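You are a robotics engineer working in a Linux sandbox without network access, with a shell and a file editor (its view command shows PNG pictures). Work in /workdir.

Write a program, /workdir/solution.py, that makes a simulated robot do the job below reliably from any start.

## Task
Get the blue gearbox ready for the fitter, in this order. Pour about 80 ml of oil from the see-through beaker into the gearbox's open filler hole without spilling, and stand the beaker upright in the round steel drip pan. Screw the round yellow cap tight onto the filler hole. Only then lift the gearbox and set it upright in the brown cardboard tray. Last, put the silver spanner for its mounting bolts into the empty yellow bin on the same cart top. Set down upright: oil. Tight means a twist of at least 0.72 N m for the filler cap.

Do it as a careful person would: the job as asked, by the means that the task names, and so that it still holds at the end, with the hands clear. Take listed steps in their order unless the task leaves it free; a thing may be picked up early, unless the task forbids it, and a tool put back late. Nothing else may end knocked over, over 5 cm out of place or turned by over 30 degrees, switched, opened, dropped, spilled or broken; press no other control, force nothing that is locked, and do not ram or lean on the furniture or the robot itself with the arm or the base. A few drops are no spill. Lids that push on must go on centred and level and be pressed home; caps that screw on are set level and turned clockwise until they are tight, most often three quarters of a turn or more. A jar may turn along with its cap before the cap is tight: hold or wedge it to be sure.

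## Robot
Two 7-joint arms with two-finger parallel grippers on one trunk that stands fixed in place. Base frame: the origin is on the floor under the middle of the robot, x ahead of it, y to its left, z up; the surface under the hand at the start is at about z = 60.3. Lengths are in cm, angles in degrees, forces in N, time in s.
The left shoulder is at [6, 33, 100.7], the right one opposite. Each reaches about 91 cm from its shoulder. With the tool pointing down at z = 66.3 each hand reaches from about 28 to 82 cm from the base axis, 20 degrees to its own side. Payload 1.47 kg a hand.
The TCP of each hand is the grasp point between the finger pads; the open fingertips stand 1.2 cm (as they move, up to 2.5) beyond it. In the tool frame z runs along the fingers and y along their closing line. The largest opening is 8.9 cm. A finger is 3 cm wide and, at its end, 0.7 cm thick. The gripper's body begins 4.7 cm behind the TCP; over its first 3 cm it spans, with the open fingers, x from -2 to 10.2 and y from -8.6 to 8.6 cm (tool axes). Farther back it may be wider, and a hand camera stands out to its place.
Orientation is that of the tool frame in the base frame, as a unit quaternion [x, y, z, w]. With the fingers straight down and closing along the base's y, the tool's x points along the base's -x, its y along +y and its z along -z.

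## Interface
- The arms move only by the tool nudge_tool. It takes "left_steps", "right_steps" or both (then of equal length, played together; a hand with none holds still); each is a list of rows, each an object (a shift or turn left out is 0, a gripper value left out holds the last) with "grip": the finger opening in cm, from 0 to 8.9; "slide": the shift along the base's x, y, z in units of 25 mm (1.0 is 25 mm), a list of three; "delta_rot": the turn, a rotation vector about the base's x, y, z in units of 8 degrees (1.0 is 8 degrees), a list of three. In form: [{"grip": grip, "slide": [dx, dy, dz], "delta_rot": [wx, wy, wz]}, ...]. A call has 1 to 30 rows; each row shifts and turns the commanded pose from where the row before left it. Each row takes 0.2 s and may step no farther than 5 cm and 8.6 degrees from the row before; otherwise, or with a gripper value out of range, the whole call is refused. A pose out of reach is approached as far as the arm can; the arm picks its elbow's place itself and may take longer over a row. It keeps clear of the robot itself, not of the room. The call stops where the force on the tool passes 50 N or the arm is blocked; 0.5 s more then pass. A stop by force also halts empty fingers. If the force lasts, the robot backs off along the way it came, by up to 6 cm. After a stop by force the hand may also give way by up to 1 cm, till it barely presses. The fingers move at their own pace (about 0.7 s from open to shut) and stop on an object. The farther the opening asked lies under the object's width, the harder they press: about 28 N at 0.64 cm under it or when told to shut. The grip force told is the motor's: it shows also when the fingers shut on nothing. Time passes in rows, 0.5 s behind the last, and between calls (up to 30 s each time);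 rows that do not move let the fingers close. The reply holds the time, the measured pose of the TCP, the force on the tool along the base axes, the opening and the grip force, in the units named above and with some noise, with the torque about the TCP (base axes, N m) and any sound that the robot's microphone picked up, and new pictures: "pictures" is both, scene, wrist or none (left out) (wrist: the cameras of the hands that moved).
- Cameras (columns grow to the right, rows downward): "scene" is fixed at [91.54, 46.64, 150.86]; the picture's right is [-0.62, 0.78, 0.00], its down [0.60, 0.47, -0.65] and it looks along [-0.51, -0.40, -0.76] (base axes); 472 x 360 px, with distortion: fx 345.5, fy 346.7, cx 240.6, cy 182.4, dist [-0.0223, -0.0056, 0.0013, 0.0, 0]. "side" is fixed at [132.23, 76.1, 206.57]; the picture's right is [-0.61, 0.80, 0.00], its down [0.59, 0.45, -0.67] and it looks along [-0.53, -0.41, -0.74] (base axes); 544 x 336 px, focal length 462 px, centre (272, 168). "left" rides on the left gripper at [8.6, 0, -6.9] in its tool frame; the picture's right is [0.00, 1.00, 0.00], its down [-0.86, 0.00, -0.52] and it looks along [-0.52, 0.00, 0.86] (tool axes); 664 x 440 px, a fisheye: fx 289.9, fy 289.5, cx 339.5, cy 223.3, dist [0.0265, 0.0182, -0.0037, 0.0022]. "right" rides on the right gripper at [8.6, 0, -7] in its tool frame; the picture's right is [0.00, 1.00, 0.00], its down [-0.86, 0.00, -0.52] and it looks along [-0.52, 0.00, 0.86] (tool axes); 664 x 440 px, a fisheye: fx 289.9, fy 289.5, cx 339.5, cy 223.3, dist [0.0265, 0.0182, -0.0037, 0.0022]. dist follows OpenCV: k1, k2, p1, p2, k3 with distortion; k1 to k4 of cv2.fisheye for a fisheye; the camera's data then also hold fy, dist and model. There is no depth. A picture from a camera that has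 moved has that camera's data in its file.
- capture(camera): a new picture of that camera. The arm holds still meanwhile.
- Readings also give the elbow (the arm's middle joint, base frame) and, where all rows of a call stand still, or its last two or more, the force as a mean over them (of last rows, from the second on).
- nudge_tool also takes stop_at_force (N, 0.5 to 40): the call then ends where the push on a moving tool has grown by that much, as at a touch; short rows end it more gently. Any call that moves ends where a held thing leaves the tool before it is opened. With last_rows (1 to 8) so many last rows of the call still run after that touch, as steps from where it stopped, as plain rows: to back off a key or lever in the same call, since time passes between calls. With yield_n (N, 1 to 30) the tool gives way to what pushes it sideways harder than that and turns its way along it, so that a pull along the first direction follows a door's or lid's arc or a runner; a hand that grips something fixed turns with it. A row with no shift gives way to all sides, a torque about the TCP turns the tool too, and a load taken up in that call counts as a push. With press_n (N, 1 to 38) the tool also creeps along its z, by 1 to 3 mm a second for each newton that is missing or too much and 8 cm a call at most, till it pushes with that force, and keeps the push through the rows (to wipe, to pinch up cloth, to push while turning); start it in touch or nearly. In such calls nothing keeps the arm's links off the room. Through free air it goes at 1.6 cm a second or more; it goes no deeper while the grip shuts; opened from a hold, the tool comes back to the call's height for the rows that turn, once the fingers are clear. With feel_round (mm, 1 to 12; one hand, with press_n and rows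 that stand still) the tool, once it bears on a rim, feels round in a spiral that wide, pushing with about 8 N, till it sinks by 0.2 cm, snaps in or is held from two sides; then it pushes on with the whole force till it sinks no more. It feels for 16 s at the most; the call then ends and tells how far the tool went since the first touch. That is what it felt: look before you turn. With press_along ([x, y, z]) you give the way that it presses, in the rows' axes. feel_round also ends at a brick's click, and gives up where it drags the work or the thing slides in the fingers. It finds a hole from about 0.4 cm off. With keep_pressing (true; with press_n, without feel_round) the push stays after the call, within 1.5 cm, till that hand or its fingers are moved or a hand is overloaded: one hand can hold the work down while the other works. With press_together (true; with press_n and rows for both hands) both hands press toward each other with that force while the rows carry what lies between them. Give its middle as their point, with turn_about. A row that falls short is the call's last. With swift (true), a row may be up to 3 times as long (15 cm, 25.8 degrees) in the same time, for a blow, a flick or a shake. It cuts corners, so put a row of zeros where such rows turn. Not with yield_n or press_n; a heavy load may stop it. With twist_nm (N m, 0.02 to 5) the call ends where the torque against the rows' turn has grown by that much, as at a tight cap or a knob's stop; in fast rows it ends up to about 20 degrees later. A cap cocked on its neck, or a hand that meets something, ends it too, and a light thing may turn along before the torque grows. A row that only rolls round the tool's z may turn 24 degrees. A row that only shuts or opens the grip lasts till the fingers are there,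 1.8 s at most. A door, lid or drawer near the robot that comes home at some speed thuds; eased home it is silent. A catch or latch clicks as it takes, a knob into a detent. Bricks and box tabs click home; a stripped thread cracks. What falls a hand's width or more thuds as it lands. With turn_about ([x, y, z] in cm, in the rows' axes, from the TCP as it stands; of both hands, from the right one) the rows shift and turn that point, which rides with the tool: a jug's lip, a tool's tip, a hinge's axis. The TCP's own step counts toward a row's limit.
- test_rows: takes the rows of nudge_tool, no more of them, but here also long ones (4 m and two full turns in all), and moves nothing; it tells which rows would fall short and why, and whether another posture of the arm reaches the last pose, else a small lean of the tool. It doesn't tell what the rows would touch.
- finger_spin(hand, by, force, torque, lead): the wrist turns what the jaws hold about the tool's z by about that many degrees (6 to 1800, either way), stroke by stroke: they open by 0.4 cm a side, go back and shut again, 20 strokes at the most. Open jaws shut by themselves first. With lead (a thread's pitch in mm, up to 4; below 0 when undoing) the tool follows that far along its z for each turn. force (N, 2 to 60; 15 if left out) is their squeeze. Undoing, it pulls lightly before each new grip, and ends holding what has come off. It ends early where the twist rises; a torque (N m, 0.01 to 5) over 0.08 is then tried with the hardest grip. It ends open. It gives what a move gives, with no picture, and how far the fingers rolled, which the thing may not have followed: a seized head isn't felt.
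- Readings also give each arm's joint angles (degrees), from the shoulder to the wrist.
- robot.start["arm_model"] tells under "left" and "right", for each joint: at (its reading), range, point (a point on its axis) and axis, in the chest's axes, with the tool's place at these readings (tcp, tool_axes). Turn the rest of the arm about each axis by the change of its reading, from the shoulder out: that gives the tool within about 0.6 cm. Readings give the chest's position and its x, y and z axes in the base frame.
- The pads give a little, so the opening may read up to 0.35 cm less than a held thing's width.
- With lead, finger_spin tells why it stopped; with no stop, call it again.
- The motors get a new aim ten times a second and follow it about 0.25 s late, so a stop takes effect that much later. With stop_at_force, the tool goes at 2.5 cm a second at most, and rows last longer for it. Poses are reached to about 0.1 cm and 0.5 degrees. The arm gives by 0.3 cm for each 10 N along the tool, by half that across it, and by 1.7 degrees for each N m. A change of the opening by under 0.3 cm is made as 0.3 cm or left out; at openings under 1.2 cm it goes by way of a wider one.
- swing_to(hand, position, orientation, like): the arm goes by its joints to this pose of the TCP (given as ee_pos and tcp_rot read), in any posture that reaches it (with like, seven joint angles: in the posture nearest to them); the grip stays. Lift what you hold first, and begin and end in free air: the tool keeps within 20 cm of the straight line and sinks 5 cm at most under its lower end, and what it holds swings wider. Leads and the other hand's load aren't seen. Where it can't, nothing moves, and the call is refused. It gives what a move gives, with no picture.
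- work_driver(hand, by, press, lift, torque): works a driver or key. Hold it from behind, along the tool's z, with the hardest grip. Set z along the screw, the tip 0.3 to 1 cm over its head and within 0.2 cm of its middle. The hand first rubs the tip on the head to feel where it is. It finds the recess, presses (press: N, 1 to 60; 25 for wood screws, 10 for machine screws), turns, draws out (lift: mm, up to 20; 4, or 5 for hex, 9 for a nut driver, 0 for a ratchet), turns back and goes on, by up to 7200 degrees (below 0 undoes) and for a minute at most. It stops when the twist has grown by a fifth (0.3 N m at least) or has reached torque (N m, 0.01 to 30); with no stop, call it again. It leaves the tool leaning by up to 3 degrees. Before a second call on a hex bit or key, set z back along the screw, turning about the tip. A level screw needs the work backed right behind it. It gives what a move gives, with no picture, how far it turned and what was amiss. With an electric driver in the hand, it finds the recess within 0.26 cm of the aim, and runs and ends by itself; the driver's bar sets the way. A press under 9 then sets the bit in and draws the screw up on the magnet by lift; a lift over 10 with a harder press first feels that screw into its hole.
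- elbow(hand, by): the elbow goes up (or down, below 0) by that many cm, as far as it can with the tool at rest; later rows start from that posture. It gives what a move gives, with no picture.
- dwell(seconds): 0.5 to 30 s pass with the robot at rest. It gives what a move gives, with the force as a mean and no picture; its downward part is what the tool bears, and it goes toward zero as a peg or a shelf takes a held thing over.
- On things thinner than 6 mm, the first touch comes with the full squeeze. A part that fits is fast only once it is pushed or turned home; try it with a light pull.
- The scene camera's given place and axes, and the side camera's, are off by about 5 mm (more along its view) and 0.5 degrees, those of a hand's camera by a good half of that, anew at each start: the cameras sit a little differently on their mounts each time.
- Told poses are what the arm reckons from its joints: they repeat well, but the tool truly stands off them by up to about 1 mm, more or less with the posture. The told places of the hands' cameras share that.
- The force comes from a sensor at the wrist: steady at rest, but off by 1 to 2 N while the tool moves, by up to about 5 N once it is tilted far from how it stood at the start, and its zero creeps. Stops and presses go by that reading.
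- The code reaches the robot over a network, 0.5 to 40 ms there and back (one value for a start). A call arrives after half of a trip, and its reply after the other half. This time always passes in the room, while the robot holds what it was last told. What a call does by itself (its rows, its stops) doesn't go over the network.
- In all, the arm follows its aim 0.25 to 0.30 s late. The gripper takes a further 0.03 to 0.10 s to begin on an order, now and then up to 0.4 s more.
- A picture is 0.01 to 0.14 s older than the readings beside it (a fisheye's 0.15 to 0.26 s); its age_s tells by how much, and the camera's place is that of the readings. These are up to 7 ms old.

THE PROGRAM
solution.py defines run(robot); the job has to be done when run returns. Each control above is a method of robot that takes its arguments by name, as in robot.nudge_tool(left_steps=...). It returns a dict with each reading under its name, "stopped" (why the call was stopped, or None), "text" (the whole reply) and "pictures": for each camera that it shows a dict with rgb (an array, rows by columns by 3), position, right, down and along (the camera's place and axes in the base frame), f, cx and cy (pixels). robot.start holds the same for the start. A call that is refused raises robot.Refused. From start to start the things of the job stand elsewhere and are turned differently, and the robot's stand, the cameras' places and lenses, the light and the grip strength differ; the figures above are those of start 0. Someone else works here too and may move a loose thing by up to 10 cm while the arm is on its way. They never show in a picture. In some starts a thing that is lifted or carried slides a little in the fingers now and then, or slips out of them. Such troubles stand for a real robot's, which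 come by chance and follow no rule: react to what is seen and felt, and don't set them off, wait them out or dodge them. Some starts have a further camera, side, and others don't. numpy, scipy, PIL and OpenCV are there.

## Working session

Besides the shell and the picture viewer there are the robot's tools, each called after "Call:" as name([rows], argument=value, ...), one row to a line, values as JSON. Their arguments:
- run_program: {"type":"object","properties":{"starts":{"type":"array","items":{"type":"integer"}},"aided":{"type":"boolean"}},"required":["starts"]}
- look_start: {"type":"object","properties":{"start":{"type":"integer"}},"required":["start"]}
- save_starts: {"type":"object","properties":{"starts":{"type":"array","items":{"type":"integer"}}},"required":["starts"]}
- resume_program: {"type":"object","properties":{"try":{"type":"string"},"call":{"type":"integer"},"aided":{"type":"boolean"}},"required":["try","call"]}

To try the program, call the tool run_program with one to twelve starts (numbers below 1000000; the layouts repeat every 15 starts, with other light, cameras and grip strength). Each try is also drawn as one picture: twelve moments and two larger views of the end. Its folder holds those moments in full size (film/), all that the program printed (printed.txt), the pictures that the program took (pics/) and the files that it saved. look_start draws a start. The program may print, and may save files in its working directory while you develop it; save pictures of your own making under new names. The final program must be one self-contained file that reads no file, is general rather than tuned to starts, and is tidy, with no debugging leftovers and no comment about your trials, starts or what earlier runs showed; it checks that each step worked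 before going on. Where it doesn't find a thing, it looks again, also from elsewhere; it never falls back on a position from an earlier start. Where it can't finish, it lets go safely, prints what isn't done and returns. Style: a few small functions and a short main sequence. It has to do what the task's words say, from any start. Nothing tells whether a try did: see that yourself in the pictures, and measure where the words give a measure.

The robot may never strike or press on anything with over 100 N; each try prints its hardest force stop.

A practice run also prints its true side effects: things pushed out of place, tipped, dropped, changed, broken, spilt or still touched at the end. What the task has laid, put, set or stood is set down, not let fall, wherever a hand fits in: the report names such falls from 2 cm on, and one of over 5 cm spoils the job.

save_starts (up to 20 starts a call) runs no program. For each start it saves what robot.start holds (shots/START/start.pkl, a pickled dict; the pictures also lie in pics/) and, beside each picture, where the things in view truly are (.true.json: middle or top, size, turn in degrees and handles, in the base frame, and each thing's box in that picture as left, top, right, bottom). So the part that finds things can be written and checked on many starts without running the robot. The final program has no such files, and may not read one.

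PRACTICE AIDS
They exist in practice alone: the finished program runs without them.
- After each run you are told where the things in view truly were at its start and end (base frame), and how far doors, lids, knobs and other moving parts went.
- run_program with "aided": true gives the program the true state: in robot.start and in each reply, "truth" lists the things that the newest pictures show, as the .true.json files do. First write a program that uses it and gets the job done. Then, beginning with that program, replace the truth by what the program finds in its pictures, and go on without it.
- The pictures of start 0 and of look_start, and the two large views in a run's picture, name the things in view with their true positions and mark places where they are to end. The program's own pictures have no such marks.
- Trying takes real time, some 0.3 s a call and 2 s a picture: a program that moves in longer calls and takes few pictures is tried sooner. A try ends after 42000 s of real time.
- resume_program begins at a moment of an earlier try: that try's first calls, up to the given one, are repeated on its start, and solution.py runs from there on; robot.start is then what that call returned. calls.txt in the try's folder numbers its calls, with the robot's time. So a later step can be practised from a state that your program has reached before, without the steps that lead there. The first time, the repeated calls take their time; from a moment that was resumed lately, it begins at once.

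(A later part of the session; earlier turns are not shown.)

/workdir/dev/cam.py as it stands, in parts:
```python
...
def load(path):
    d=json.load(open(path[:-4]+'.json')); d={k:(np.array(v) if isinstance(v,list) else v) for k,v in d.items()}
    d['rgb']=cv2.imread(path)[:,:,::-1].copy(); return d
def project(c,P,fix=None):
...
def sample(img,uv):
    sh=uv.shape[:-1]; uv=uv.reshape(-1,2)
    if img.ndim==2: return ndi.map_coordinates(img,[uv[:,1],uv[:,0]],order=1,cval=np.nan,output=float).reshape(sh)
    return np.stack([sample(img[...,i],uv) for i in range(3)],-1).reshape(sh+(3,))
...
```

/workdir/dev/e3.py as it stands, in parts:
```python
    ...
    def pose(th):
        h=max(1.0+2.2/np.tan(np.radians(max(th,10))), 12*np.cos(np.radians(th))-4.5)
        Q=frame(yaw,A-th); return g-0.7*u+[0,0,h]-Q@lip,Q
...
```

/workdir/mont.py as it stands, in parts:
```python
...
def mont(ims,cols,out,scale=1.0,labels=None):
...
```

Call:
run_program(starts=[1,2,3,4,5,6,7,8,9,10,11,12], aided=true)

```text
start 1: the program ran to its end; ended at 57 s after 36 calls; force stops 0; side effects: none; picture: runs/011_start1/film.png
truly, at the start (base frame, cm): oil beaker middle [42.4, 8.6, 66.3], turned -176.0 degrees; worm gearbox middle [43.1, -7.4, 66.2], turned 175.0 degrees; wash beaker top [30.4, 19.0, 60.7], turned -90.0 degrees; kit tray top [72.9, -2.5, 60.7], turned 76.0 degrees; spanner middle [42.5, 29.0, 60.7], turned 97.0 degrees; parts bin middle [72.4, 31.7, 66.8], turned -163.0 degrees; filler cap middle [51.4, -23.0, 61.1], turned -90.0 degrees
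truly, at the end (base frame, cm): oil beaker middle [42.4, 8.6, 66.3], turned -176.0 degrees; worm gearbox middle [43.1, -7.4, 66.2], turned 175.0 degrees; wash beaker top [30.4, 19.0, 60.7], turned -90.0 degrees; kit tray top [72.9, -2.5, 60.7], turned 76.0 degrees; spanner middle [42.5, 29.0, 60.7], turned 97.0 degrees; parts bin middle [72.4, 31.7, 66.8], turned -163.0 degrees; filler cap middle [51.4, -23.0, 61.1], turned -90.0 degrees; cleaning pan middle [30.4, 19.0, 63.3], turned -90.0 degrees; kit tray middle [72.9, -2.5, 62.8], turned 76.0 degrees
truly, parts that move: tool cart first drawer slides from 0 (shut) to 460 (open) mm: 0 at the start, 0 to 0 on the way, 0 at the end

start 2: the program ran to its end; ended at 58 s after 36 calls; force stops 0; side effects: none; picture: runs/011_start2/film.png
truly, at the start (base frame, cm): oil beaker middle [55.0, -3.4, 66.3], turned 110.0 degrees; worm gearbox middle [39.2, -13.6, 66.2], turned -82.0 degrees; wash beaker top [31.0, 27.6, 60.7], turned 129.0 degrees; kit tray top [76.0, -10.1, 60.7], turned 84.0 degrees; spanner middle [49.9, 19.3, 60.7], turned 60.0 degrees; parts bin middle [78.7, 22.4, 66.8], turned 1.0 degrees; filler cap middle [58.1, -28.0, 61.1], turned -90.0 degrees; cleaning pan middle [31.0, 27.6, 63.3], turned 129.0 degrees
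truly, at the end (base frame, cm): oil beaker middle [55.0, -3.4, 66.3], turned 110.0 degrees; worm gearbox middle [39.2, -13.6, 66.2], turned -82.0 degrees; wash beaker top [31.0, 27.6, 60.7], turned 129.0 degrees; kit tray top [76.0, -10.1, 60.7], turned 84.0 degrees; spanner middle [49.9, 19.3, 60.7], turned 60.0 degrees; parts bin middle [78.7, 22.4, 66.8], turned 1.0 degrees; filler cap middle [58.1, -28.0, 61.1], turned -90.0 degrees
truly, parts that move: tool cart first drawer slides from 0 (shut) to 460 (open) mm: 0 at the start, 0 to 0 on the way, 0 at the end

start 3: the program ran to its end; ended at 58 s after 36 calls; force stops 0; side effects: none; picture: runs/011_start3/film.png
truly, at the start (base frame, cm): oil beaker middle [72.3, 22.2, 66.3], turned -15.0 degrees; worm gearbox middle [38.3, 5.4, 66.2], turned -1.0 degrees; wash beaker top [37.6, 26.9, 60.7], turned -88.0 degrees; kit tray top [64.6, 2.6, 60.7], turned 180.0 degrees; spanner middle [47.1, 36.5, 60.7], turned 1.0 degrees; parts bin middle [75.4, 37.9, 66.8], turned -90.0 degrees; filler cap middle [60.0, -13.1, 61.1], turned -90.0 degrees; kit tray middle [64.6, 2.6, 62.8], turned 180.0 degrees; cleaning pan middle [37.6, 26.9, 63.3], turned -88.0 degrees
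truly, at the end (base frame, cm): oil beaker middle [72.3, 22.2, 66.3], turned -15.0 degrees; worm gearbox middle [38.3, 5.4, 66.2], turned -1.0 degrees; wash beaker top [37.6, 26.9, 60.7], turned -88.0 degrees; kit tray top [64.6, 2.6, 60.7], turned 180.0 degrees; spanner middle [47.1, 36.5, 60.7], turned 1.0 degrees; parts bin middle [75.4, 37.9, 66.8], turned -90.0 degrees; cleaning pan middle [37.6, 26.9, 63.3], turned -88.0 degrees; filler cap middle [60.0, -13.1, 61.1], turned -90.0 degrees

start 4: the program ran to its end; ended at 59 s after 36 calls; force stops 0; side effects: none; picture: runs/011_start4/film.png
truly, at the start (base frame, cm): oil beaker middle [51.1, 5.7, 66.3], turned -124.0 degrees; worm gearbox middle [30.3, -4.4, 66.2], turned -18.0 degrees; wash beaker top [27.8, 34.6, 60.7], turned -106.0 degrees; kit tray top [73.1, -8.0, 60.7], turned -90.0 degrees; spanner middle [46.7, 25.8, 60.7], turned 94.0 degrees; parts bin middle [71.5, 28.0, 66.8], turned -90.0 degrees; cleaning pan middle [27.8, 34.6, 63.3], turned -106.0 degrees; filler cap middle [56.1, -23.0, 61.1], turned -90.0 degrees
truly, at the end (base frame, cm): oil beaker middle [51.1, 5.7, 66.3], turned -124.0 degrees; worm gearbox middle [30.3, -4.4, 66.2], turned -18.0 degrees; wash beaker top [27.8, 34.6, 60.7], turned -106.0 degrees; kit tray top [73.1, -8.0, 60.7], turned -90.0 degrees; spanner middle [46.7, 25.8, 60.7], turned 94.0 degrees; parts bin middle [71.5, 28.0, 66.8], turned -90.0 degrees

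start 5: the program ran to its end; ended at 57 s after 36 calls; force stops 0; side effects: none; picture: runs/011_start5/film.png
truly, at the start (base frame, cm): oil beaker middle [55.0, 16.7, 66.3], turned -90.0 degrees; worm gearbox middle [47.8, -1.1, 66.2], turned 80.0 degrees; wash beaker top [31.5, 31.6, 60.7], turned -71.0 degrees; kit tray top [76.1, 2.1, 60.7], turned 66.0 degrees; spanner middle [45.0, 24.8, 60.7], turned -102.0 degrees; parts bin middle [70.4, 32.7, 66.8], turned -90.0 degrees; filler cap middle [55.0, -18.3, 61.1], turned -90.0 degrees; cleaning pan middle [31.5, 31.6, 63.3], turned -71.0 degrees
truly, at the end (base frame, cm): oil beaker middle [55.0, 16.7, 66.3], turned -90.0 degrees; worm gearbox middle [47.8, -1.1, 66.2], turned 80.0 degrees; wash beaker top [31.5, 31.6, 60.7], turned -71.0 degrees; kit tray top [76.1, 2.1, 60.7], turned 66.0 degrees; spanner middle [45.0, 24.8, 60.7], turned -102.0 degrees; parts bin middle [70.4, 32.7, 66.8], turned -90.0 degrees; filler cap middle [55.0, -18.3, 61.1], turned -90.0 degrees; kit tray middle [76.1, 2.1, 62.8], turned 66.0 degrees
truly, parts that move: tool cart first drawer slides from 0 (shut) to 460 (open) mm: 0 at the start, 0 to 0 on the way, 0 at the end

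start 6: the program ran to its end; ended at 57 s after 36 calls; force stops 0; side effects: none; picture: runs/011_start6/film.png
truly, at the start (base frame, cm): oil beaker middle [61.6, 8.0, 66.3], turned 84.0 degrees; worm gearbox middle [45.8, -8.9, 66.2], turned 165.0 degrees; wash beaker top [35.4, 14.0, 60.7], turned 90.0 degrees; kit tray top [81.1, 1.2, 60.7], turned 179.0 degrees; spanner middle [52.5, 13.6, 60.7], turned 95.0 degrees; parts bin middle [80.0, 30.3, 66.8], turned -174.0 degrees; filler cap middle [65.7, -18.0, 61.1], turned -90.0 degrees; cleaning pan middle [35.4, 14.0, 63.3], turned 90.0 degrees
truly, at the end (base frame, cm): oil beaker middle [61.6, 8.0, 66.3], turned 84.0 degrees; worm gearbox middle [45.8, -8.9, 66.2], turned 165.0 degrees; wash beaker top [35.4, 14.0, 60.7], turned 90.0 degrees; kit tray top [81.1, 1.2, 60.7], turned 179.0 degrees; spanner middle [52.5, 13.6, 60.7], turned 95.0 degrees; parts bin middle [80.0, 30.3, 66.8], turned -174.0 degrees; cleaning pan middle [35.4, 14.0, 63.3], turned 90.0 degrees; filler cap middle [65.7, -18.0, 61.1], turned -90.0 degrees
truly, parts that move: tool cart first drawer slides from 0 (shut) to 460 (open) mm: 0 at the start, 0 to 0 on the way, 0 at the end

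start 7: the program ran to its end; ended at 58 s after 36 calls; force stops 0; side effects: none; picture: runs/011_start7/film.png
truly, at the start (base frame, cm): oil beaker middle [80.2, 19.1, 66.3], turned 3.0 degrees; worm gearbox middle [33.7, -7.0, 66.2], turned -170.0 degrees; wash beaker top [31.5, 40.3, 60.7], turned -137.0 degrees; kit tray top [77.2, -11.6, 60.7], turned 103.0 degrees; spanner middle [39.4, 14.3, 60.7], turned 17.0 degrees; parts bin middle [68.4, 34.8, 66.8], turned -93.0 degrees; filler cap middle [58.7, -18.0, 61.1], turned -90.0 degrees; cleaning pan middle [31.5, 40.3, 63.3], turned -137.0 degrees
truly, at the end (base frame, cm): oil beaker middle [80.2, 19.1, 66.3], turned 3.0 degrees; worm gearbox middle [33.7, -7.0, 66.2], turned -170.0 degrees; wash beaker top [31.5, 40.3, 60.7], turned -137.0 degrees; kit tray top [77.2, -11.6, 60.7], turned 103.0 degrees; spanner middle [39.4, 14.3, 60.7], turned 17.0 degrees; parts bin middle [68.4, 34.8, 66.8], turned -93.0 degrees; filler cap middle [58.7, -18.0, 61.1], turned -90.0 degrees
truly, parts that move: tool cart first drawer slides from 0 (shut) to 460 (open) mm: 0 at the start, 0 to 0 on the way, 0 at the end

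start 8: the program ran to its end; ended at 58 s after 36 calls; force stops 0; side effects: none; picture: runs/011_start8/film.png
truly, at the start (base frame, cm): oil beaker middle [65.4, 11.7, 66.3], turned 43.0 degrees; worm gearbox middle [43.4, -19.2, 66.2], turned -47.0 degrees; wash beaker top [33.8, 29.7, 60.7], turned -83.0 degrees; kit tray top [78.5, -8.0, 60.7], turned -90.0 degrees; spanner middle [45.9, 19.2, 60.7], turned 175.0 degrees; parts bin middle [76.9, 28.0, 66.8], turned -90.0 degrees; filler cap middle [61.5, -23.0, 61.1], turned -90.0 degrees; cleaning pan middle [33.8, 29.7, 63.3], turned -83.0 degrees
truly, at the end (base frame, cm): oil beaker middle [65.4, 11.7, 66.3], turned 43.0 degrees; worm gearbox middle [43.4, -19.2, 66.2], turned -47.0 degrees; wash beaker top [33.8, 29.7, 60.7], turned -83.0 degrees; kit tray top [78.5, -8.0, 60.7], turned -90.0 degrees; spanner middle [45.9, 19.2, 60.7], turned 175.0 degrees; parts bin middle [76.9, 28.0, 66.8], turned -90.0 degrees; filler cap middle [61.5, -23.0, 61.1], turned -90.0 degrees
truly, parts that move: tool cart first drawer slides from 0 (shut) to 460 (open) mm: 0 at the start, 0 to 0 on the way, 0 at the end

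start 9: the program ran to its end; ended at 57 s after 36 calls; force stops 0; side effects: none; picture: runs/011_start9/film.png
truly, at the start (base frame, cm): oil beaker middle [47.5, 14.3, 66.3], turned -7.0 degrees; worm gearbox middle [44.4, -6.7, 66.2], turned -177.0 degrees; wash beaker top [30.9, 19.0, 60.7], turned -90.0 degrees; kit tray top [67.3, -14.9, 60.7], turned -87.0 degrees; spanner middle [46.1, 30.0, 60.7], turned 76.0 degrees; parts bin middle [73.1, 24.1, 66.8], turned -44.0 degrees; filler cap middle [51.9, -23.0, 61.1], turned -90.0 degrees; cleaning pan middle [30.9, 19.0, 63.3], turned -90.0 degrees
truly, at the end (base frame, cm): oil beaker middle [47.5, 14.3, 66.3], turned -7.0 degrees; worm gearbox middle [44.4, -6.7, 66.2], turned -177.0 degrees; wash beaker top [30.9, 19.0, 60.7], turned -90.0 degrees; kit tray top [67.3, -14.9, 60.7], turned -87.0 degrees; spanner middle [46.1, 30.0, 60.7], turned 76.0 degrees; parts bin middle [73.1, 24.1, 66.8], turned -44.0 degrees; filler cap middle [51.9, -23.0, 61.1], turned -90.0 degrees; cleaning pan middle [30.9, 19.0, 63.3], turned -90.0 degrees; kit tray middle [67.3, -14.9, 62.8], turned -87.0 degrees
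truly, parts that move: tool cart first drawer slides from 0 (shut) to 460 (open) mm: 0 at the start, 0 to 0 on the way, 0 at the end

start 10: the program ran to its end; ended at 57 s after 36 calls; force stops 0; side effects: none; picture: runs/011_start10/film.png
truly, at the start (base frame, cm): oil beaker middle [43.3, 17.2, 66.3], turned -90.0 degrees; worm gearbox middle [36.5, -7.5, 66.2], turned 56.0 degrees; wash beaker top [30.2, 26.3, 60.7], turned -1.0 degrees; kit tray top [74.1, -22.3, 60.7], turned -176.0 degrees; spanner middle [54.8, 25.8, 60.7], turned -114.0 degrees; parts bin middle [75.4, 17.3, 66.8], turned 168.0 degrees; filler cap middle [55.0, -24.7, 61.1], turned -90.0 degrees; cleaning pan middle [30.2, 26.3, 63.3], turned -1.0 degrees; kit tray middle [74.1, -22.3, 62.8], turned -176.0 degrees
truly, at the end (base frame, cm): oil beaker middle [43.3, 17.2, 66.3], turned -90.0 degrees; worm gearbox middle [36.5, -7.5, 66.2], turned 56.0 degrees; wash beaker top [30.2, 26.3, 60.7], turned -1.0 degrees; kit tray top [74.1, -22.3, 60.7], turned -176.0 degrees; spanner middle [54.8, 25.8, 60.7], turned -114.0 degrees; parts bin middle [75.4, 17.3, 66.8], turned 168.0 degrees; filler cap middle [55.0, -24.7, 61.1], turned -90.0 degrees
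truly, parts that move: tool cart first drawer slides from 0 (shut) to 460 (open) mm: 0 at the start, 0 to 0 on the way, 0 at the end

start 11: the program ran to its end; ended at 58 s after 36 calls; force stops 0; side effects: none; picture: runs/011_start11/film.png
truly, at the start (base frame, cm): oil beaker middle [56.9, 35.4, 66.3], turned -167.0 degrees; worm gearbox middle [37.8, -13.0, 66.2], turned 2.0 degrees; wash beaker top [30.9, 21.2, 60.7], turned 56.0 degrees; kit tray top [72.5, -9.4, 60.7], turned -99.0 degrees; spanner middle [45.7, 21.0, 60.7], turned -104.0 degrees; parts bin middle [75.8, 28.6, 66.8], turned -8.0 degrees; filler cap middle [55.0, -16.6, 61.1], turned -90.0 degrees
truly, at the end (base frame, cm): oil beaker middle [56.9, 35.4, 66.3], turned -167.0 degrees; worm gearbox middle [37.8, -13.0, 66.2], turned 2.0 degrees; wash beaker top [30.9, 21.2, 60.7], turned 56.0 degrees; kit tray top [72.5, -9.4, 60.7], turned -99.0 degrees; spanner middle [45.7, 21.0, 60.7], turned -104.0 degrees; parts bin middle [75.8, 28.6, 66.8], turned -8.0 degrees; filler cap middle [55.0, -16.6, 61.1], turned -90.0 degrees; cleaning pan middle [30.9, 21.2, 63.3], turned 56.0 degrees

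start 12: the program ran to its end; ended at 58 s after 36 calls; force stops 0; side effects: none; picture: runs/011_start12/film.png
truly, at the start (base frame, cm): oil beaker middle [66.7, 3.5, 66.3], turned 9.0 degrees; worm gearbox middle [40.2, -24.4, 66.2], turned 179.0 degrees; wash beaker top [39.0, 16.8, 60.7], turned 12.0 degrees; kit tray top [82.0, -13.0, 60.7], turned -90.0 degrees; spanner middle [57.5, 22.4, 60.7], turned 76.0 degrees; parts bin middle [80.4, 23.0, 66.8], turned -90.0 degrees; filler cap middle [65.0, -28.0, 61.1], turned -90.0 degrees; cleaning pan middle [39.0, 16.8, 63.3], turned 12.0 degrees
truly, at the end (base frame, cm): oil beaker middle [66.7, 3.5, 66.3], turned 9.0 degrees; worm gearbox middle [40.2, -24.4, 66.2], turned 179.0 degrees; wash beaker top [39.0, 16.8, 60.7], turned 12.0 degrees; kit tray top [82.0, -13.0, 60.7], turned -90.0 degrees; spanner middle [57.5, 22.4, 60.7], turned 76.0 degrees; parts bin middle [80.4, 23.0, 66.8], turned -90.0 degrees; filler cap middle [65.0, -28.0, 61.1], turned -90.0 degrees
```

Call:
run_program(starts=[13,14], aided=true)

```text
start 13: the program ran to its end; ended at 58 s after 36 calls; force stops 0; side effects: none; picture: runs/012_start13/film.png
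truly, at the start (base frame, cm): oil beaker middle [53.9, 14.4, 66.3], turned 3.0 degrees; worm gearbox middle [35.4, -7.2, 66.2], turned -112.0 degrees; wash beaker top [32.0, 20.8, 60.7], turned -166.0 degrees; kit tray top [76.7, 6.5, 60.7], turned 0.0 degrees; spanner middle [46.1, 37.0, 60.7], turned 144.0 degrees; parts bin middle [70.4, 34.7, 66.8], turned -90.0 degrees; filler cap middle [55.0, -16.3, 61.1], turned -90.0 degrees; cleaning pan middle [32.0, 20.8, 63.3], turned -166.0 degrees; kit tray middle [76.7, 6.5, 62.8], turned 0.0 degrees
truly, at the end (base frame, cm): oil beaker middle [53.9, 14.4, 66.3], turned 3.0 degrees; worm gearbox middle [35.4, -7.2, 66.2], turned -112.0 degrees; wash beaker top [32.0, 20.8, 60.7], turned -166.0 degrees; kit tray top [76.7, 6.5, 60.7], turned 0.0 degrees; spanner middle [46.1, 37.0, 60.7], turned 144.0 degrees; parts bin middle [70.4, 34.7, 66.8], turned -90.0 degrees; cleaning pan middle [32.0, 20.8, 63.3], turned -166.0 degrees; filler cap middle [55.0, -16.3, 61.1], turned -90.0 degrees
truly, parts that move: tool cart first drawer slides from 0 (shut) to 460 (open) mm: 0 at the start, 0 to 0 on the way, 0 at the end

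start 14: the program ran to its end; ended at 58 s after 36 calls; force stops 0; side effects: none; picture: runs/012_start14/film.png
truly, at the start (base frame, cm): oil beaker middle [55.4, 6.4, 66.3], turned -81.0 degrees; worm gearbox middle [36.7, -12.7, 66.2], turned -127.0 degrees; wash beaker top [29.9, 16.3, 60.7], turned -2.0 degrees; kit tray top [76.5, 2.5, 60.7], turned 93.0 degrees; spanner middle [36.6, 40.1, 60.7], turned -13.0 degrees; parts bin middle [70.4, 37.4, 66.8], turned -90.0 degrees; filler cap middle [55.0, -13.6, 61.1], turned -90.0 degrees
truly, at the end (base frame, cm): oil beaker middle [55.4, 6.4, 66.3], turned -81.0 degrees; worm gearbox middle [36.7, -12.7, 66.2], turned -127.0 degrees; wash beaker top [29.9, 16.3, 60.7], turned -2.0 degrees; kit tray top [76.5, 2.5, 60.7], turned 93.0 degrees; spanner middle [36.6, 40.1, 60.7], turned -13.0 degrees; parts bin middle [70.4, 37.4, 66.8], turned -90.0 degrees; cleaning pan middle [29.9, 16.3, 63.3], turned -2.0 degrees; filler cap middle [55.0, -13.6, 61.1], turned -90.0 degrees
```

```bash
cd /workdir; cat > dev/data.py <<'E'
import pickle,glob,numpy as np
def logs():
    D={}
    for f in glob.glob('/workdir/runs/01[012]_start*/log.pkl'):
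        n=int(f.split('start')[1].split('/')[0]); D[n]=pickle.load(open(f,'rb'))
    return dict(sorted(D.items()))
NAMES={'worm gearbox':'gearbox','filler cap':'cap','oil beaker':'beaker','cleaning pan':'pan','kit tray':'tray','parts bin':'bin','spanner':'spanner'}
def truth(log):
    T={}
    for e in log[::-1]:
        for t in e['truth'] or []:
            if 'centre' in t and t['name'] in NAMES:
                c=np.array(t['centre'][:2]); a=np.radians(t['yaw'])
                if t['name']=='worm gearbox': c=c-np.array([[np.cos(a),-np.sin(a)],[np.sin(a),np.cos(a)]])@[2.1,2.7]
                T[NAMES[t['name']]]=np.r_[c,t['yaw']]
    return T
E
python3 - <<'E'
import sys; sys.path[:0]=['dev','.']
from data import *; from mont import mont
D=logs(); print({k:(type(v),getattr(v,'shape',None)) for k,v in D[0][0]['pic'].items()})
ims=[]
for n in (1,6,10):
    ims+=[e['pic']['rgb'][:,:,::-1].copy() for e in D[n][:4]]
mont(ims,4,'v/a.png',.75)
pickle.dump({n:truth(D[n]) for n in D},open('dev/truths.pkl','wb'))
E
```

```text
{'position': (<class 'numpy.ndarray'>, (3,)), 'right': (<class 'numpy.ndarray'>, (3,)), 'down': (<class 'numpy.ndarray'>, (3,)), 'along': (<class 'numpy.ndarray'>, (3,)), 'f': (<class 'float'>, None), 'cx': (<class 'float'>, None), 'cy': (<class 'float'>, None), 'fy': (<class 'float'>, None), 'dist': (<class 'numpy.ndarray'>, (4,)), 'model': (<class 'str'>, None), 'age_s': (<class 'float'>, None), 'rgb': (<class 'numpy.ndarray'>, (440, 664, 3))}
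```

View /workdir/v/a.png

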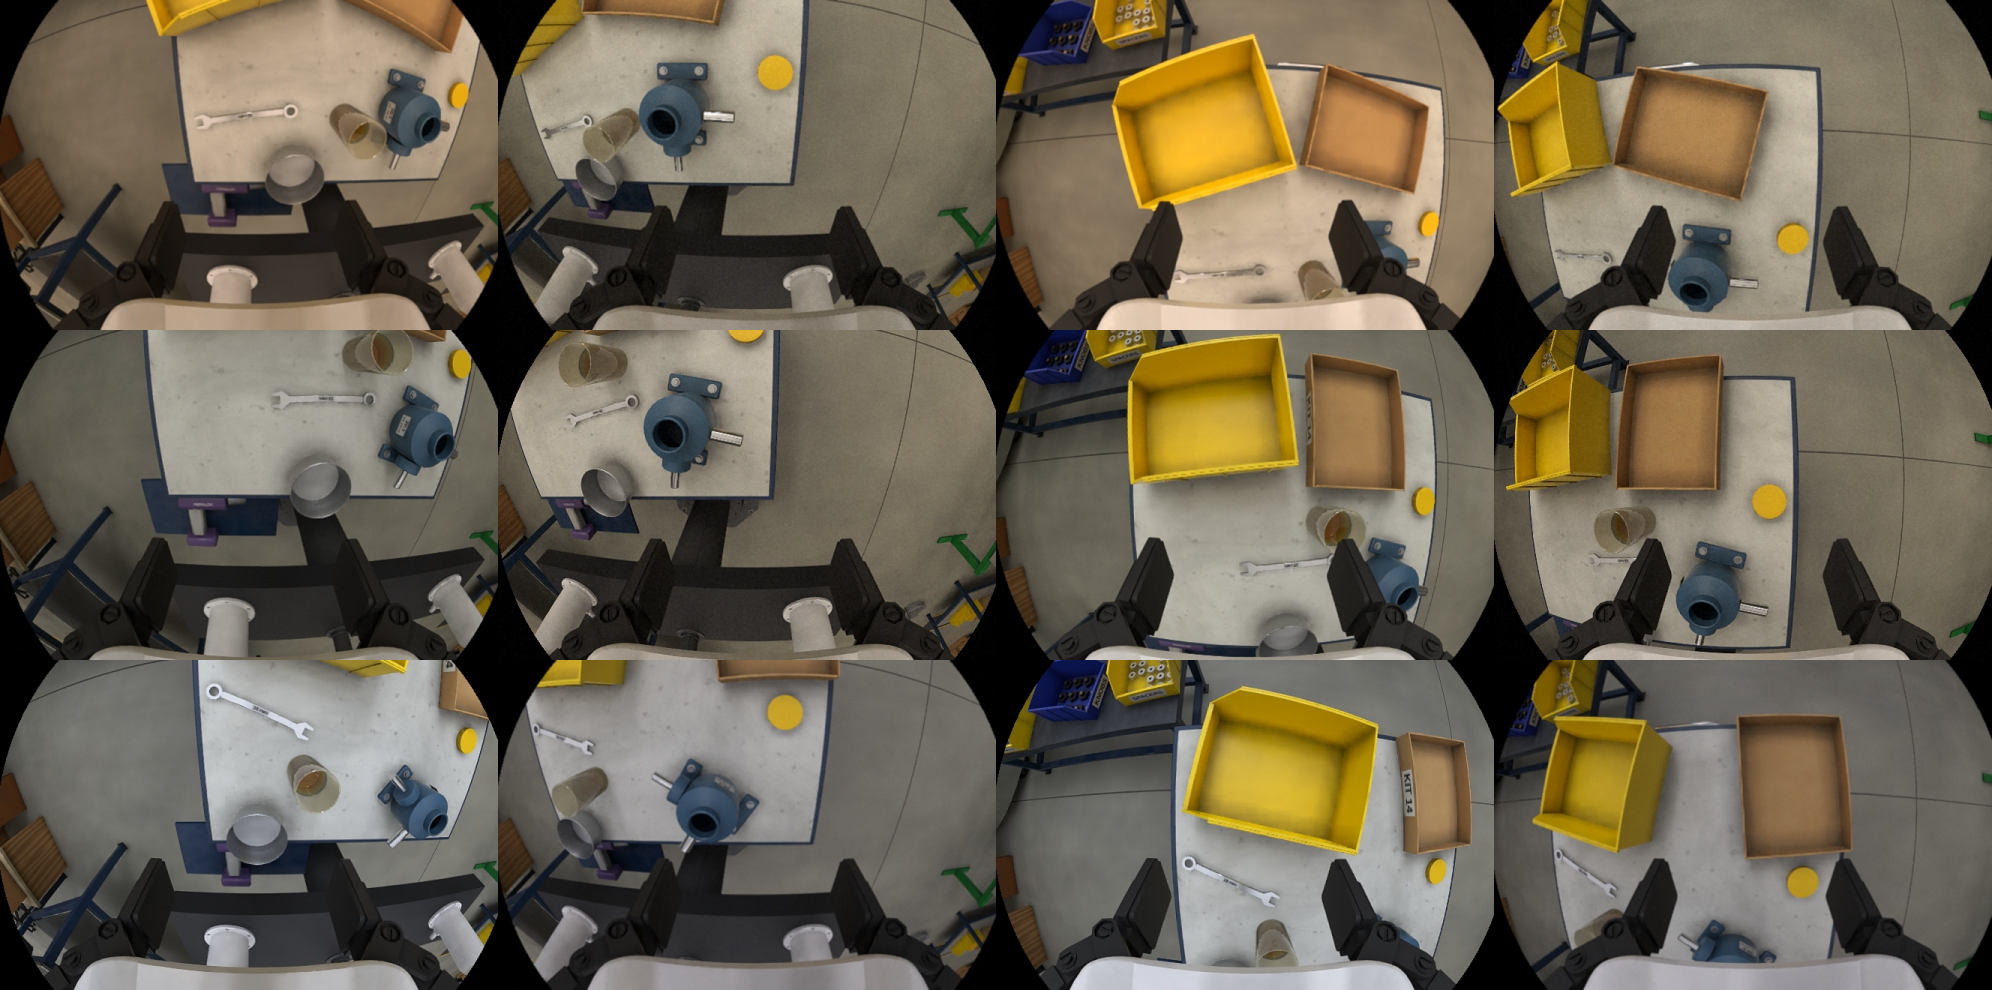

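```bash
cd /workdir; cat > dev/geo.py <<'E'
import numpy as np, pickle
from scipy.spatial.transform import Rotation as Rot
np.set_printoptions(precision=1,suppress=True,linewidth=170)
TABLE=60.3
def Rz(a):
    return Rot.from_euler('z',np.asarray(a,float)[...,None],degrees=True).as_matrix() if np.ndim(a) else Rot.from_euler('z',a,degrees=True).as_matrix()
def frame(yaw,tilt=0,roll=0):
    a=np.stack(np.broadcast_arrays(yaw,roll,-np.asarray(tilt,float)),-1)
    return (Rot.from_euler('ZXY',a.reshape(-1,3),degrees=True).as_matrix()*[1,-1,-1]).reshape(a.shape[:-1]+(3,3))
def ext(w): return 2.46-.105*(w/2-.95)**2
def hand(w):
    P=[]
    for s in (-1,1):
        for x in (-1.5,1.5):
            P+=[(x,s*(w/2+y),z) for y,z in ((0,ext(w)),(.7,ext(w)),(1.5,.3),(0,-1),(1.5,-1.5),(2.5,-3),(3.5,-5),(4.3,-6.5),(4.3,-8))]
    for z in (-4.7,-8,-12,-16):
        P+=[(x,y,z) for x in (-2,2.5) for y in (-5.4,-2,2,5.4)]
    P+=[(x,y,z) for x in (6,10.5) for y in (-1.4,1.4) for z in (-6.3,-9.5)]
    P+=[(-5.8,y,z) for y in (-2.5,2.5) for z in (-8,-12)]
    P+=[(5*np.cos(a),5*np.sin(a),z) for z in (-20,-26) for a in np.arange(8)*np.pi/4]
    return np.array(P)
PARTS={'gearbox':[(0,0,0,0,5.6,68.6,0),(0,0,0,0,4.4,69.6,0),(0,0,0,0,3.2,72.6,0),(0,0,8.4,5,0,62,0),(7,0,1.3,2.8,0,68.6,0),(10,0,2.6,.65,0,66.5,0),(0,8,1,3,0,67,0)],
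 'cap':[(0,0,0,0,3.2,61.9,0)],'beaker':[(0,0,0,0,3.6,72.3,0)],'pan':[(0,0,0,0,6.2,66.3,0)],
 'tray':[(0,0,12.8,9.8,0,65.3,.2)],'bin':[(0,0,9.7,13.3,0,73.3,.3)],'spanner':[(0,0,10.4,1,0,61.1,0)]}
def gap(P,parts,pose):
    Q=(P-[pose[0],pose[1],0])@Rz(pose[2]); out=np.full(P.shape[:-1],99.)
    for x,y,hx,hy,r,top,wall in parts:
        a,b=abs(Q[...,0]-x)-hx,abs(Q[...,1]-y)-hy
        d=np.hypot(np.maximum(a,0),np.maximum(b,0))+np.minimum(np.maximum(a,b),0)-r
        if wall: d=abs(d)-wall
        h=Q[...,2]-top
        out=np.minimum(out,np.hypot(np.maximum(d,0),np.maximum(h,0))+np.minimum(np.maximum(d,h),0))
    return out.min(-1)
def stretch(side,p,R):
    a=np.einsum('...i,...ij->...j',[6,33*side,100.7]-p,R)+[0,0,24.7]
    return np.hypot(a[...,2],np.hypot(a[...,0],a[...,1])-7.6),np.degrees(np.arctan2(a[...,1],-a[...,0]))
E
cat > dev/p1.py <<'E'
from geo import *
T=pickle.load(open('/workdir/dev/truths.pkl','rb'))
def grips(rolls,ws,tilts,zs):
    m,roll,w,t,z=[a.ravel() for a in np.meshgrid(np.arange(0,360,5.),rolls,ws,tilts,zs,indexing='ij')]
    R=frame(m+180,t,roll); half=w/2*np.cos(np.radians(roll)); d=np.sqrt(5.6**2-half**2)
    p=np.stack([d*np.cos(np.radians(m)),d*np.sin(np.radians(m)),z],-1)-np.einsum('nij,nj->ni',R,np.stack([1.5+0*w,0*w,ext(w)],-1))
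    H=np.array([hand(x) for x in ws])[np.searchsorted(ws,w)]
    P=p[:,None]+H@R.transpose(0,2,1)
    ok=(gap(P,PARTS['gearbox'][3:],(0,0,0))>.5)&(z+abs(w/2*np.sin(np.radians(roll)))<=67.9)
    return [a[ok] for a in (m,roll,w,t,z,p,R,P)]
def plan(t,rolls,dmax,tilts=(45,)):
    m,roll,w,tl,z,p,R,P=grips(rolls,np.array([3,5,7,8.5]),tilts,[65.8,66.5,67.2,67.8])
    def score(side,pose,names,lift=0):
        Z=Rz(pose[2]); o=np.array([pose[0],pose[1],lift])
        d,j=stretch(side,p@Z.T+o,Z@R); W=P@Z.T+o
        c=np.min([gap(W,PARTS[n],t[n]) for n in names],0)
        head=(m+pose[2]+180+90*side+180)%360-180
        return np.where((c>.4)&(abs(head)<80)&(abs(j)<150)&(d>24),64.9-d,-99)
    s0={s:score(s,t['gearbox'],['tray','pan','bin']) for s in (1,-1)}
    best=[]
    for flip in (0,180):
      for th in (-15,-8,0,8,15):
        for ox in (-1,0,1):
            psi=t['tray'][2]+flip+th
            o=t['tray'][:2]+(Rz(t['tray'][2]+flip)@[-2.1+ox,-2.7+abs(th)*.03,0])[:2]
            S=[]
            for s in (1,-1):
                v=np.minimum(s0[s],score(s,(*o,psi),['tray','bin'],.4)); k=[]
                for a in np.arange(0,360,5.):
                    i=np.flatnonzero(m==a); k.append(i[v[i].argmax()] if len(i) else -1)
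                k=np.array(k); S.append((np.where(k>=0,v[k],-99),k))
            for dl in range(-dmax,dmax+1):
                v=np.minimum(S[0][0],np.roll(S[1][0],-36-dl)); i=v.argmax(); a,b=S[0][1][i],S[1][1][(i+36+dl)%72]
                best.append((round(v[i],1),flip,th,ox,dl*5,round((psi-t['gearbox'][2]+180)%360-180),[(m[q],roll[q],w[q],tl[q],z[q]) for q in (a,b)]))
    return max(best,key=lambda b:b[0])
for n,t in T.items():
    print(n,t['gearbox'],t['tray'],[plan(t,r,d)[0] for r,d in (([0],0),([0],5),([0],10),([-30,-15,0,15,30],0),([-30,-15,0,15,30],5))])
E
cd dev; time python3 p1.py
```

```text
0 [  29.8   -5.7 -124. ] [66.8  1.7 85. ] [np.float64(-1.7), np.float64(-1.7), np.float64(-1.7), np.float64(0.2), np.float64(0.2)]
1 [ 45.4  -4.9 175. ] [72.9 -2.5 76. ] [np.float64(-4.2), np.float64(-3.5), np.float64(-3.5), np.float64(1.6), np.float64(1.6)]
2 [ 36.2 -11.9 -82. ] [ 76.  -10.1  84. ] [np.float64(2.0), np.float64(6.2), np.float64(10.0), np.float64(5.6), np.float64(10.3)]
3 [36.2  2.7 -1. ] [ 64.6   2.6 180. ] [np.float64(14.2), np.float64(18.8), np.float64(21.7), np.float64(15.5), np.float64(21.1)]
4 [ 27.5  -6.3 -18. ] [ 73.1  -8.  -90. ] [np.float64(5.0), np.float64(7.0), np.float64(10.0), np.float64(8.0), np.float64(9.5)]
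5 [50.1 -3.6 80. ] [76.1  2.1 66. ] [np.float64(-2.7), np.float64(3.7), np.float64(8.1), np.float64(2.3), np.float64(8.7)]
6 [ 48.5  -6.8 165. ] [ 81.1   1.2 179. ] [np.float64(-7.9), np.float64(-3.4), np.float64(-3.4), np.float64(-3.8), np.float64(-0.9)]
7 [  35.3   -4.  -170. ] [ 77.2 -11.6 103. ] [np.float64(1.1), np.float64(1.1), np.float64(1.1), np.float64(1.1), np.float64(1.1)]
8 [ 40.  -19.5 -47. ] [ 78.5  -8.  -90. ] [np.float64(-0.1), np.float64(4.2), np.float64(6.6), np.float64(4.2), np.float64(8.4)]
9 [  46.4   -3.9 -177. ] [ 67.3 -14.9 -87. ] [np.float64(-3.9), np.float64(-3.9), np.float64(-3.9), np.float64(-2.3), np.float64(-2.3)]
10 [ 37.6 -10.8  56. ] [  74.1  -22.3 -176. ] [np.float64(-0.3), np.float64(3.2), np.float64(3.4), np.float64(1.8), np.float64(4.1)]
11 [ 35.8 -15.8   2. ] [ 72.5  -9.4 -99. ] [np.float64(-13.8), np.float64(-3.3), np.float64(0.8), np.float64(-7.0), np.float64(3.6)]
12 [ 42.3 -21.7 179. ] [ 82. -13. -90.] [np.float64(-24.7), np.float64(-24.7), np.float64(-24.7), np.float64(-19.8), np.float64(-19.8)]
13 [  33.7   -4.2 -112. ] [76.7  6.5  0. ] [np.float64(-2.1), np.float64(1.2), np.float64(4.4), np.float64(-0.6), np.float64(1.2)]
14 [  35.8   -9.4 -127. ] [76.5  2.5 93. ] [np.float64(-14.4), np.float64(-14.4), np.float64(-14.4), np.float64(-12.5), np.float64(-12.5)]
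real	0m45.034s
user	0m43.642s
sys	0m0.892s
```

```bash
cd /workdir/dev; cat > p2.py <<'E'
exec(open('p1.py').read().split('def plan')[0])
def plan(t,rolls,dmax,tilts=(45,),flips=(0,180),ws=(3,5,7,8.5),ths=(-15,-8,0,8,15)):
    m,roll,w,tl,z,p,R,P=grips(rolls,np.array(ws),tilts,[65.8,66.5,67.2,67.8])
    def score(side,pose,names,lift=0):
        Z=Rz(pose[2]); o=np.array([pose[0],pose[1],lift])
        d,j=stretch(side,p@Z.T+o,Z@R); W=P@Z.T+o
        c=np.min([gap(W,PARTS[n],t[n]) for n in names],0)
        head=(m+pose[2]+180+90*side+180)%360-180
        return np.where((c>.4)&(abs(head)<80)&(abs(j)<150)&(d>24),64.9-d,-99)
    best=[]
    for flip in flips:
      for th in ths:
        for ox in (-1,0,1):
            psi=t['tray'][2]+flip+th
            o=t['tray'][:2]+(Rz(t['tray'][2]+flip)@[-2.1+ox,-2.7+abs(th)*.03,0])[:2]
            S=[]
            for s in (1,-1):
                v=score(s,(*o,psi),['tray','bin'],.4); k=[]
                for a in np.arange(0,360,5.):
                    i=np.flatnonzero(m==a); k.append(i[v[i].argmax()] if len(i) else -1)
                k=np.array(k); S.append((np.where(k>=0,v[k],-99),k))
            for dl in range(-dmax,dmax+1):
                v=np.minimum(S[0][0],np.roll(S[1][0],-36-dl)); i=v.argmax(); a,b=S[0][1][i],S[1][1][(i+36+dl)%72]
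                best.append((round(float(v[i]),1),flip,th,ox,dl*5,round((psi-t['gearbox'][2]+180)%360-180),[np.array((m[q],roll[q],w[q],tl[q],z[q])) for q in (a,b)]))
    return max(best,key=lambda b:b[0])
for n,t in T.items():
    print(n,t['tray'],[plan(t,r,d)[0] for r,d in (([0],0),([0],4),([0],7),([0],10),([-30,-15,0,15,30],0),([-30,-15,0,15,30],4))], plan(t,[-30,-15,0,15,30],4)[1:])
E
time python3 p2.py
```

```text
0 [66.8  1.7 85. ] [10.9, 14.2, 15.0, 16.7, 14.4, 17.6] (180, -8, 0, -20, 21, [array([195. ,  30. ,   3. ,  45. ,  66.5]), array([355. , -15. ,   7. ,  45. ,  66.5])])
1 [72.9 -2.5 76. ] [4.8, 8.4, 10.9, 13.1, 9.4, 11.8] (180, 0, 0, -20, 81, [array([200. ,  30. ,   3. ,  45. ,  66.5]), array([  0. , -15. ,   8.5,  45. ,  66.5])])
2 [ 76.  -10.1  84. ] [2.0, 5.6, 7.2, 10.0, 5.6, 9.4] (180, 0, 0, -20, -14, [array([195. ,  30. ,   3. ,  45. ,  66.5]), array([355. , -15. ,   7. ,  45. ,  66.5])])
3 [ 64.6   2.6 180. ] [14.2, 18.0, 19.9, 22.6, 16.8, 21.0] (180, 0, -1, -20, 1, [array([95. , 30. ,  5. , 45. , 66.5]), array([255. , -15. ,   5. ,  45. ,  67.2])])
4 [ 73.1  -8.  -90. ] [5.0, 9.0, 11.2, 12.4, 9.4, 12.4] (0, -8, -1, -20, -80, [array([195. ,  30. ,   3. ,  45. ,  66.5]), array([355. , -15. ,   7. ,  45. ,  66.5])])
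5 [76.1  2.1 66. ] [0.6, 4.8, 7.1, 9.1, 2.3, 8.4] (0, -15, 0, -20, -29, [array([50. , 30. ,  3. , 45. , 66.5]), array([210. , -30. ,   3. ,  45. ,  66.5])])
6 [ 81.1   1.2 179. ] [-1.7, 1.4, 4.7, 6.5, -0.9, 4.2] (180, 0, 0, -20, -166, [array([95. , 30. ,  7. , 45. , 65.8]), array([255. , -15. ,   5. ,  45. ,  67.2])])
7 [ 77.2 -11.6 103. ] [1.3, 5.0, 5.0, 9.1, 5.8, 8.5] (180, -15, -1, -20, 78, [array([195. ,  30. ,   3. ,  45. ,  66.5]), array([355. , -15. ,   7. ,  45. ,  66.5])])
8 [ 78.5  -8.  -90. ] [-0.1, 3.8, 6.1, 7.3, 4.3, 7.7] (0, -8, -1, -20, -51, [array([195. ,  30. ,   3. ,  45. ,  66.5]), array([355. , -15. ,   7. ,  45. ,  66.5])])
9 [ 67.3 -14.9 -87. ] [9.7, 13.3, 15.4, 16.6, 14.2, 16.0] (0, 0, -1, -20, 90, [array([195. ,  30. ,   3. ,  45. ,  66.5]), array([355. , -15. ,   7. ,  45. ,  66.5])])
10 [  74.1  -22.3 -176. ] [-0.3, 2.8, 4.5, 5.4, 2.1, 4.6] (0, 8, 1, -20, 136, [array([285. ,  15. ,   3. ,  45. ,  67.2]), array([ 85. , -30. ,   5. ,  45. ,  66.5])])
11 [ 72.5  -9.4 -99. ] [4.9, 8.9, 11.5, 13.3, 9.8, 12.7] (0, 0, 1, -20, -101, [array([200. ,  30. ,   3. ,  45. ,  66.5]), array([  0. , -15. ,   8.5,  45. ,  66.5])])
12 [ 82. -13. -90.] [-3.8, -0.4, 2.1, 4.2, 1.1, 3.6] (0, -8, -1, -20, 83, [array([200. ,  30. ,   3. ,  45. ,  66.5]), array([  0. , -15. ,   8.5,  45. ,  66.5])])
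13 [76.7  6.5  0. ] [2.2, 6.0, 8.4, 11.4, 4.2, 10.0] (0, 0, -1, -20, 112, [array([95. , 30. ,  5. , 45. , 66.5]), array([255. , -15. ,   5. ,  45. ,  67.2])])
14 [76.5  2.5 93. ] [2.2, 5.5, 6.4, 9.8, 5.8, 9.2] (180, -15, 1, -20, 25, [array([195. ,  30. ,   3. ,  45. ,  66.5]), array([355. , -15. ,   7. ,  45. ,  66.5])])
real	1m6.237s
user	1m2.895s
sys	0m1.092s
```

```bash
cd /workdir; cat > dev/c1.py <<'E'
import sys; sys.path[:0]=['dev','.']
from data import *; from cam import *; from mont import mont
from geo import Rz
np.set_printoptions(precision=2,suppress=True,linewidth=170)
D=logs()
def feat(p):
    I=cv2.GaussianBlur(p['rgb'].astype(np.float32),(0,0),1.5)+4; w=np.median(I[425:438,280:400].reshape(-1,3),0); I=np.log(I/w)
    return np.stack([I.mean(-1),(I[...,0]+I[...,1])/2-I[...,2],I[...,0]-I[...,1]],-1),w
S={'tray':((0,0,60.7),3),'trayw':((12.5,0,63),3),'bin':((0,0,61),2),'cap':((0,0,61.9),1),'gearbox':((-4.5,0,69.3),1),'beaker':((0,0,65),0),'pan':((0,0,61),0)}
for n,log in D.items():
    T=truth(log); F=[feat(e['pic']) for e in log[:4]]; row=[]
    for k,(P,v) in S.items():
        t=T[k.rstrip('w')]; uv=project(log[v]['pic'],Rz(t[2])@P+[t[0],t[1],0]); row.append(f"{k[:4]}{sample(F[v][0],uv[None])[0]}")
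    uv=project(log[1]['pic'],np.array([42,-30,60.3]))
    print(n,F[0][1].round(),' '.join(row),sample(F[1][0],uv[None])[0])
ims=[]
for n in (0,3,6,8):
    T=truth(D[n])
    for k,z,h in (('beaker',67,10),('pan',63,10),('spanner',61,13),('gearbox',66,15),('bin',73.3,19)):
        v={'beaker':2 if T[k][0]>58 else 0,'pan':0,'spanner':0,'gearbox':1,'bin':2}[k]
        c=D[n][v]['pic']; a=np.linspace(-h,h,380); X,Y=np.meshgrid(a,-a); P=np.stack([X,Y,0*X+z],-1)@Rz(T[k][2]).T+[T[k][0],T[k][1],0]
        uv=project(c,P).astype(np.float32); ims.append(cv2.remap(c['rgb'],uv[...,0],uv[...,1],cv2.INTER_CUBIC)[:,:,::-1].copy())
mont(ims,5,'v/a.png',1)
E
python3 dev/c1.py
```

```text
0 [184. 174. 162.] tray[-0.38  0.52  0.21] tray[-1.21  0.77  0.36] bin[-0.41  1.44  0.16] cap[-0.18  1.5   0.17] gear[-0.51 -0.46 -0.36] beak[-0.37  0.18  0.08] pan[-0.3  -0.05 -0.03] [ 0.24 -0.02 -0.02]
1 [176. 153. 130.] tray[-0.34  0.54  0.22] tray[-1.04  0.73  0.36] bin[-0.43  1.35  0.17] cap[-0.17  1.45  0.17] gear[-0.36 -0.33 -0.25] beak[-0.43  0.16  0.06] pan[-0.09 -0.07 -0.03] [-0.28  0.06 -0.  ]
2 [104.  92.  76.] tray[-0.44  0.53  0.23] tray[-1.14  0.76  0.36] bin[-0.13  1.06  0.14] cap[-0.18  1.36  0.17] gear[-0.11 -0.1  -0.08] beak[-0.12  0.08  0.04] pan[ 0.18 -0.17 -0.06] [ 0.17  0.01 -0.02]
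3 [139. 138. 134.] tray[0.22 0.42 0.2 ] tray[-0.98  0.13  0.1 ] bin[-0.37  1.37  0.16] cap[0.19 1.14 0.17] gear[-0.45 -0.41 -0.28] beak[nan nan nan] pan[-0.02 -0.09 -0.04] [ 0.   -0.02 -0.01]
4 [163. 153. 137.] tray[-0.45  0.52  0.22] tray[-0.9   0.59  0.3 ] bin[-0.36  1.28  0.16] cap[-0.15  1.4   0.17] gear[-1.19 -0.53 -0.48] beak[-0.35  0.1   0.05] pan[-0.05 -0.12 -0.05] [-0.36  0.06 -0.  ]
5 [158. 154. 140.] tray[-0.47  0.54  0.23] tray[-1.19  0.78  0.38] bin[-0.44  1.34  0.15] cap[-0.24  1.34  0.15] gear[-0.69 -0.36 -0.3 ] beak[-0.63  0.7   0.26] pan[-0.01 -0.12 -0.05] [-0.37  0.08  0.01]
6 [104.  98.  84.] tray[-0.08  0.44  0.18] tray[-0.38  0.43  0.23] bin[0.65 1.2  0.18] cap[nan nan nan] gear[ 0.04 -0.4  -0.24] beak[-0.05  0.05  0.05] pan[ 0.24 -0.15 -0.04] [ 0.04 -0.04 -0.03]
7 [127. 125. 121.] tray[-0.41  0.52  0.23] tray[-1.16  0.68  0.32] bin[-0.36  1.36  0.16] cap[-0.09  1.28  0.17] gear[-0.44 -0.37 -0.29] beak[nan nan nan] pan[ 0.14 -0.1  -0.04] [-0.31  0.05 -0.01]
8 [148. 136. 120.] tray[-0.36  0.52  0.22] tray[-0.68  0.58  0.28] bin[-0.32  1.2   0.15] cap[-0.14  1.3   0.16] gear[-0.64 -0.41 -0.33] beak[nan nan nan] pan[ 0.02 -0.13 -0.05] [-0.32  0.05 -0.  ]
9 [133. 125. 111.] tray[-0.21  0.46  0.19] tray[-0.7   0.57  0.28] bin[0.03 1.29 0.16] cap[0.04 1.3  0.12] gear[-0.26 -0.47 -0.32] beak[-0.47  0.62  0.27] pan[ 0.26 -0.14 -0.04] [-0.11 -0.06 -0.05]
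10 [160. 157. 154.] tray[-0.45  0.52  0.23] tray[-0.8   0.57  0.28] bin[-0.34  1.24  0.17] cap[-0.24  1.44  0.18] gear[-0.83 -0.41 -0.35] beak[-0.71  0.59  0.28] pan[-0.1  -0.1  -0.04] [ 0.14  0.03 -0.01]
11 [155. 149. 138.] tray[-0.12  0.42  0.18] tray[-0.6   0.47  0.23] bin[-0.36  1.18  0.16] cap[0.06 1.25 0.13] gear[-0.39 -0.38 -0.24] beak[-0.84  0.92  0.31] pan[ 0.04 -0.12 -0.04] [-0.08 -0.05 -0.04]
12 [147. 145. 146.] tray[-0.25  0.47  0.21] tray[-0.63  0.56  0.27] bin[-0.41  1.04  0.15] cap[nan nan nan] gear[-0.01 -0.43 -0.28] beak[-0.69  0.19  0.1 ] pan[-0.19 -0.07 -0.03] [ 0.31 -0.09 -0.04]
13 [159. 150. 126.] tray[-0.34  0.51  0.21] tray[-0.91  0.68  0.34] bin[-0.22  1.22  0.1 ] cap[-0.1   1.19  0.13] gear[-0.55 -0.44 -0.36] beak[-0.55  0.51  0.28] pan[ 0.11 -0.17 -0.05] [-0.3   0.05  0.  ]
14 [131. 120. 104.] tray[-0.4   0.51  0.21] tray[-1.17  0.78  0.36] bin[-0.24  1.41  0.14] cap[-0.14  1.35  0.16] gear[-0.49 -0.43 -0.36] beak[-0.16  0.04  0.03] pan[ 0.14 -0.19 -0.07] [-0.22  0.04 -0.02]
```

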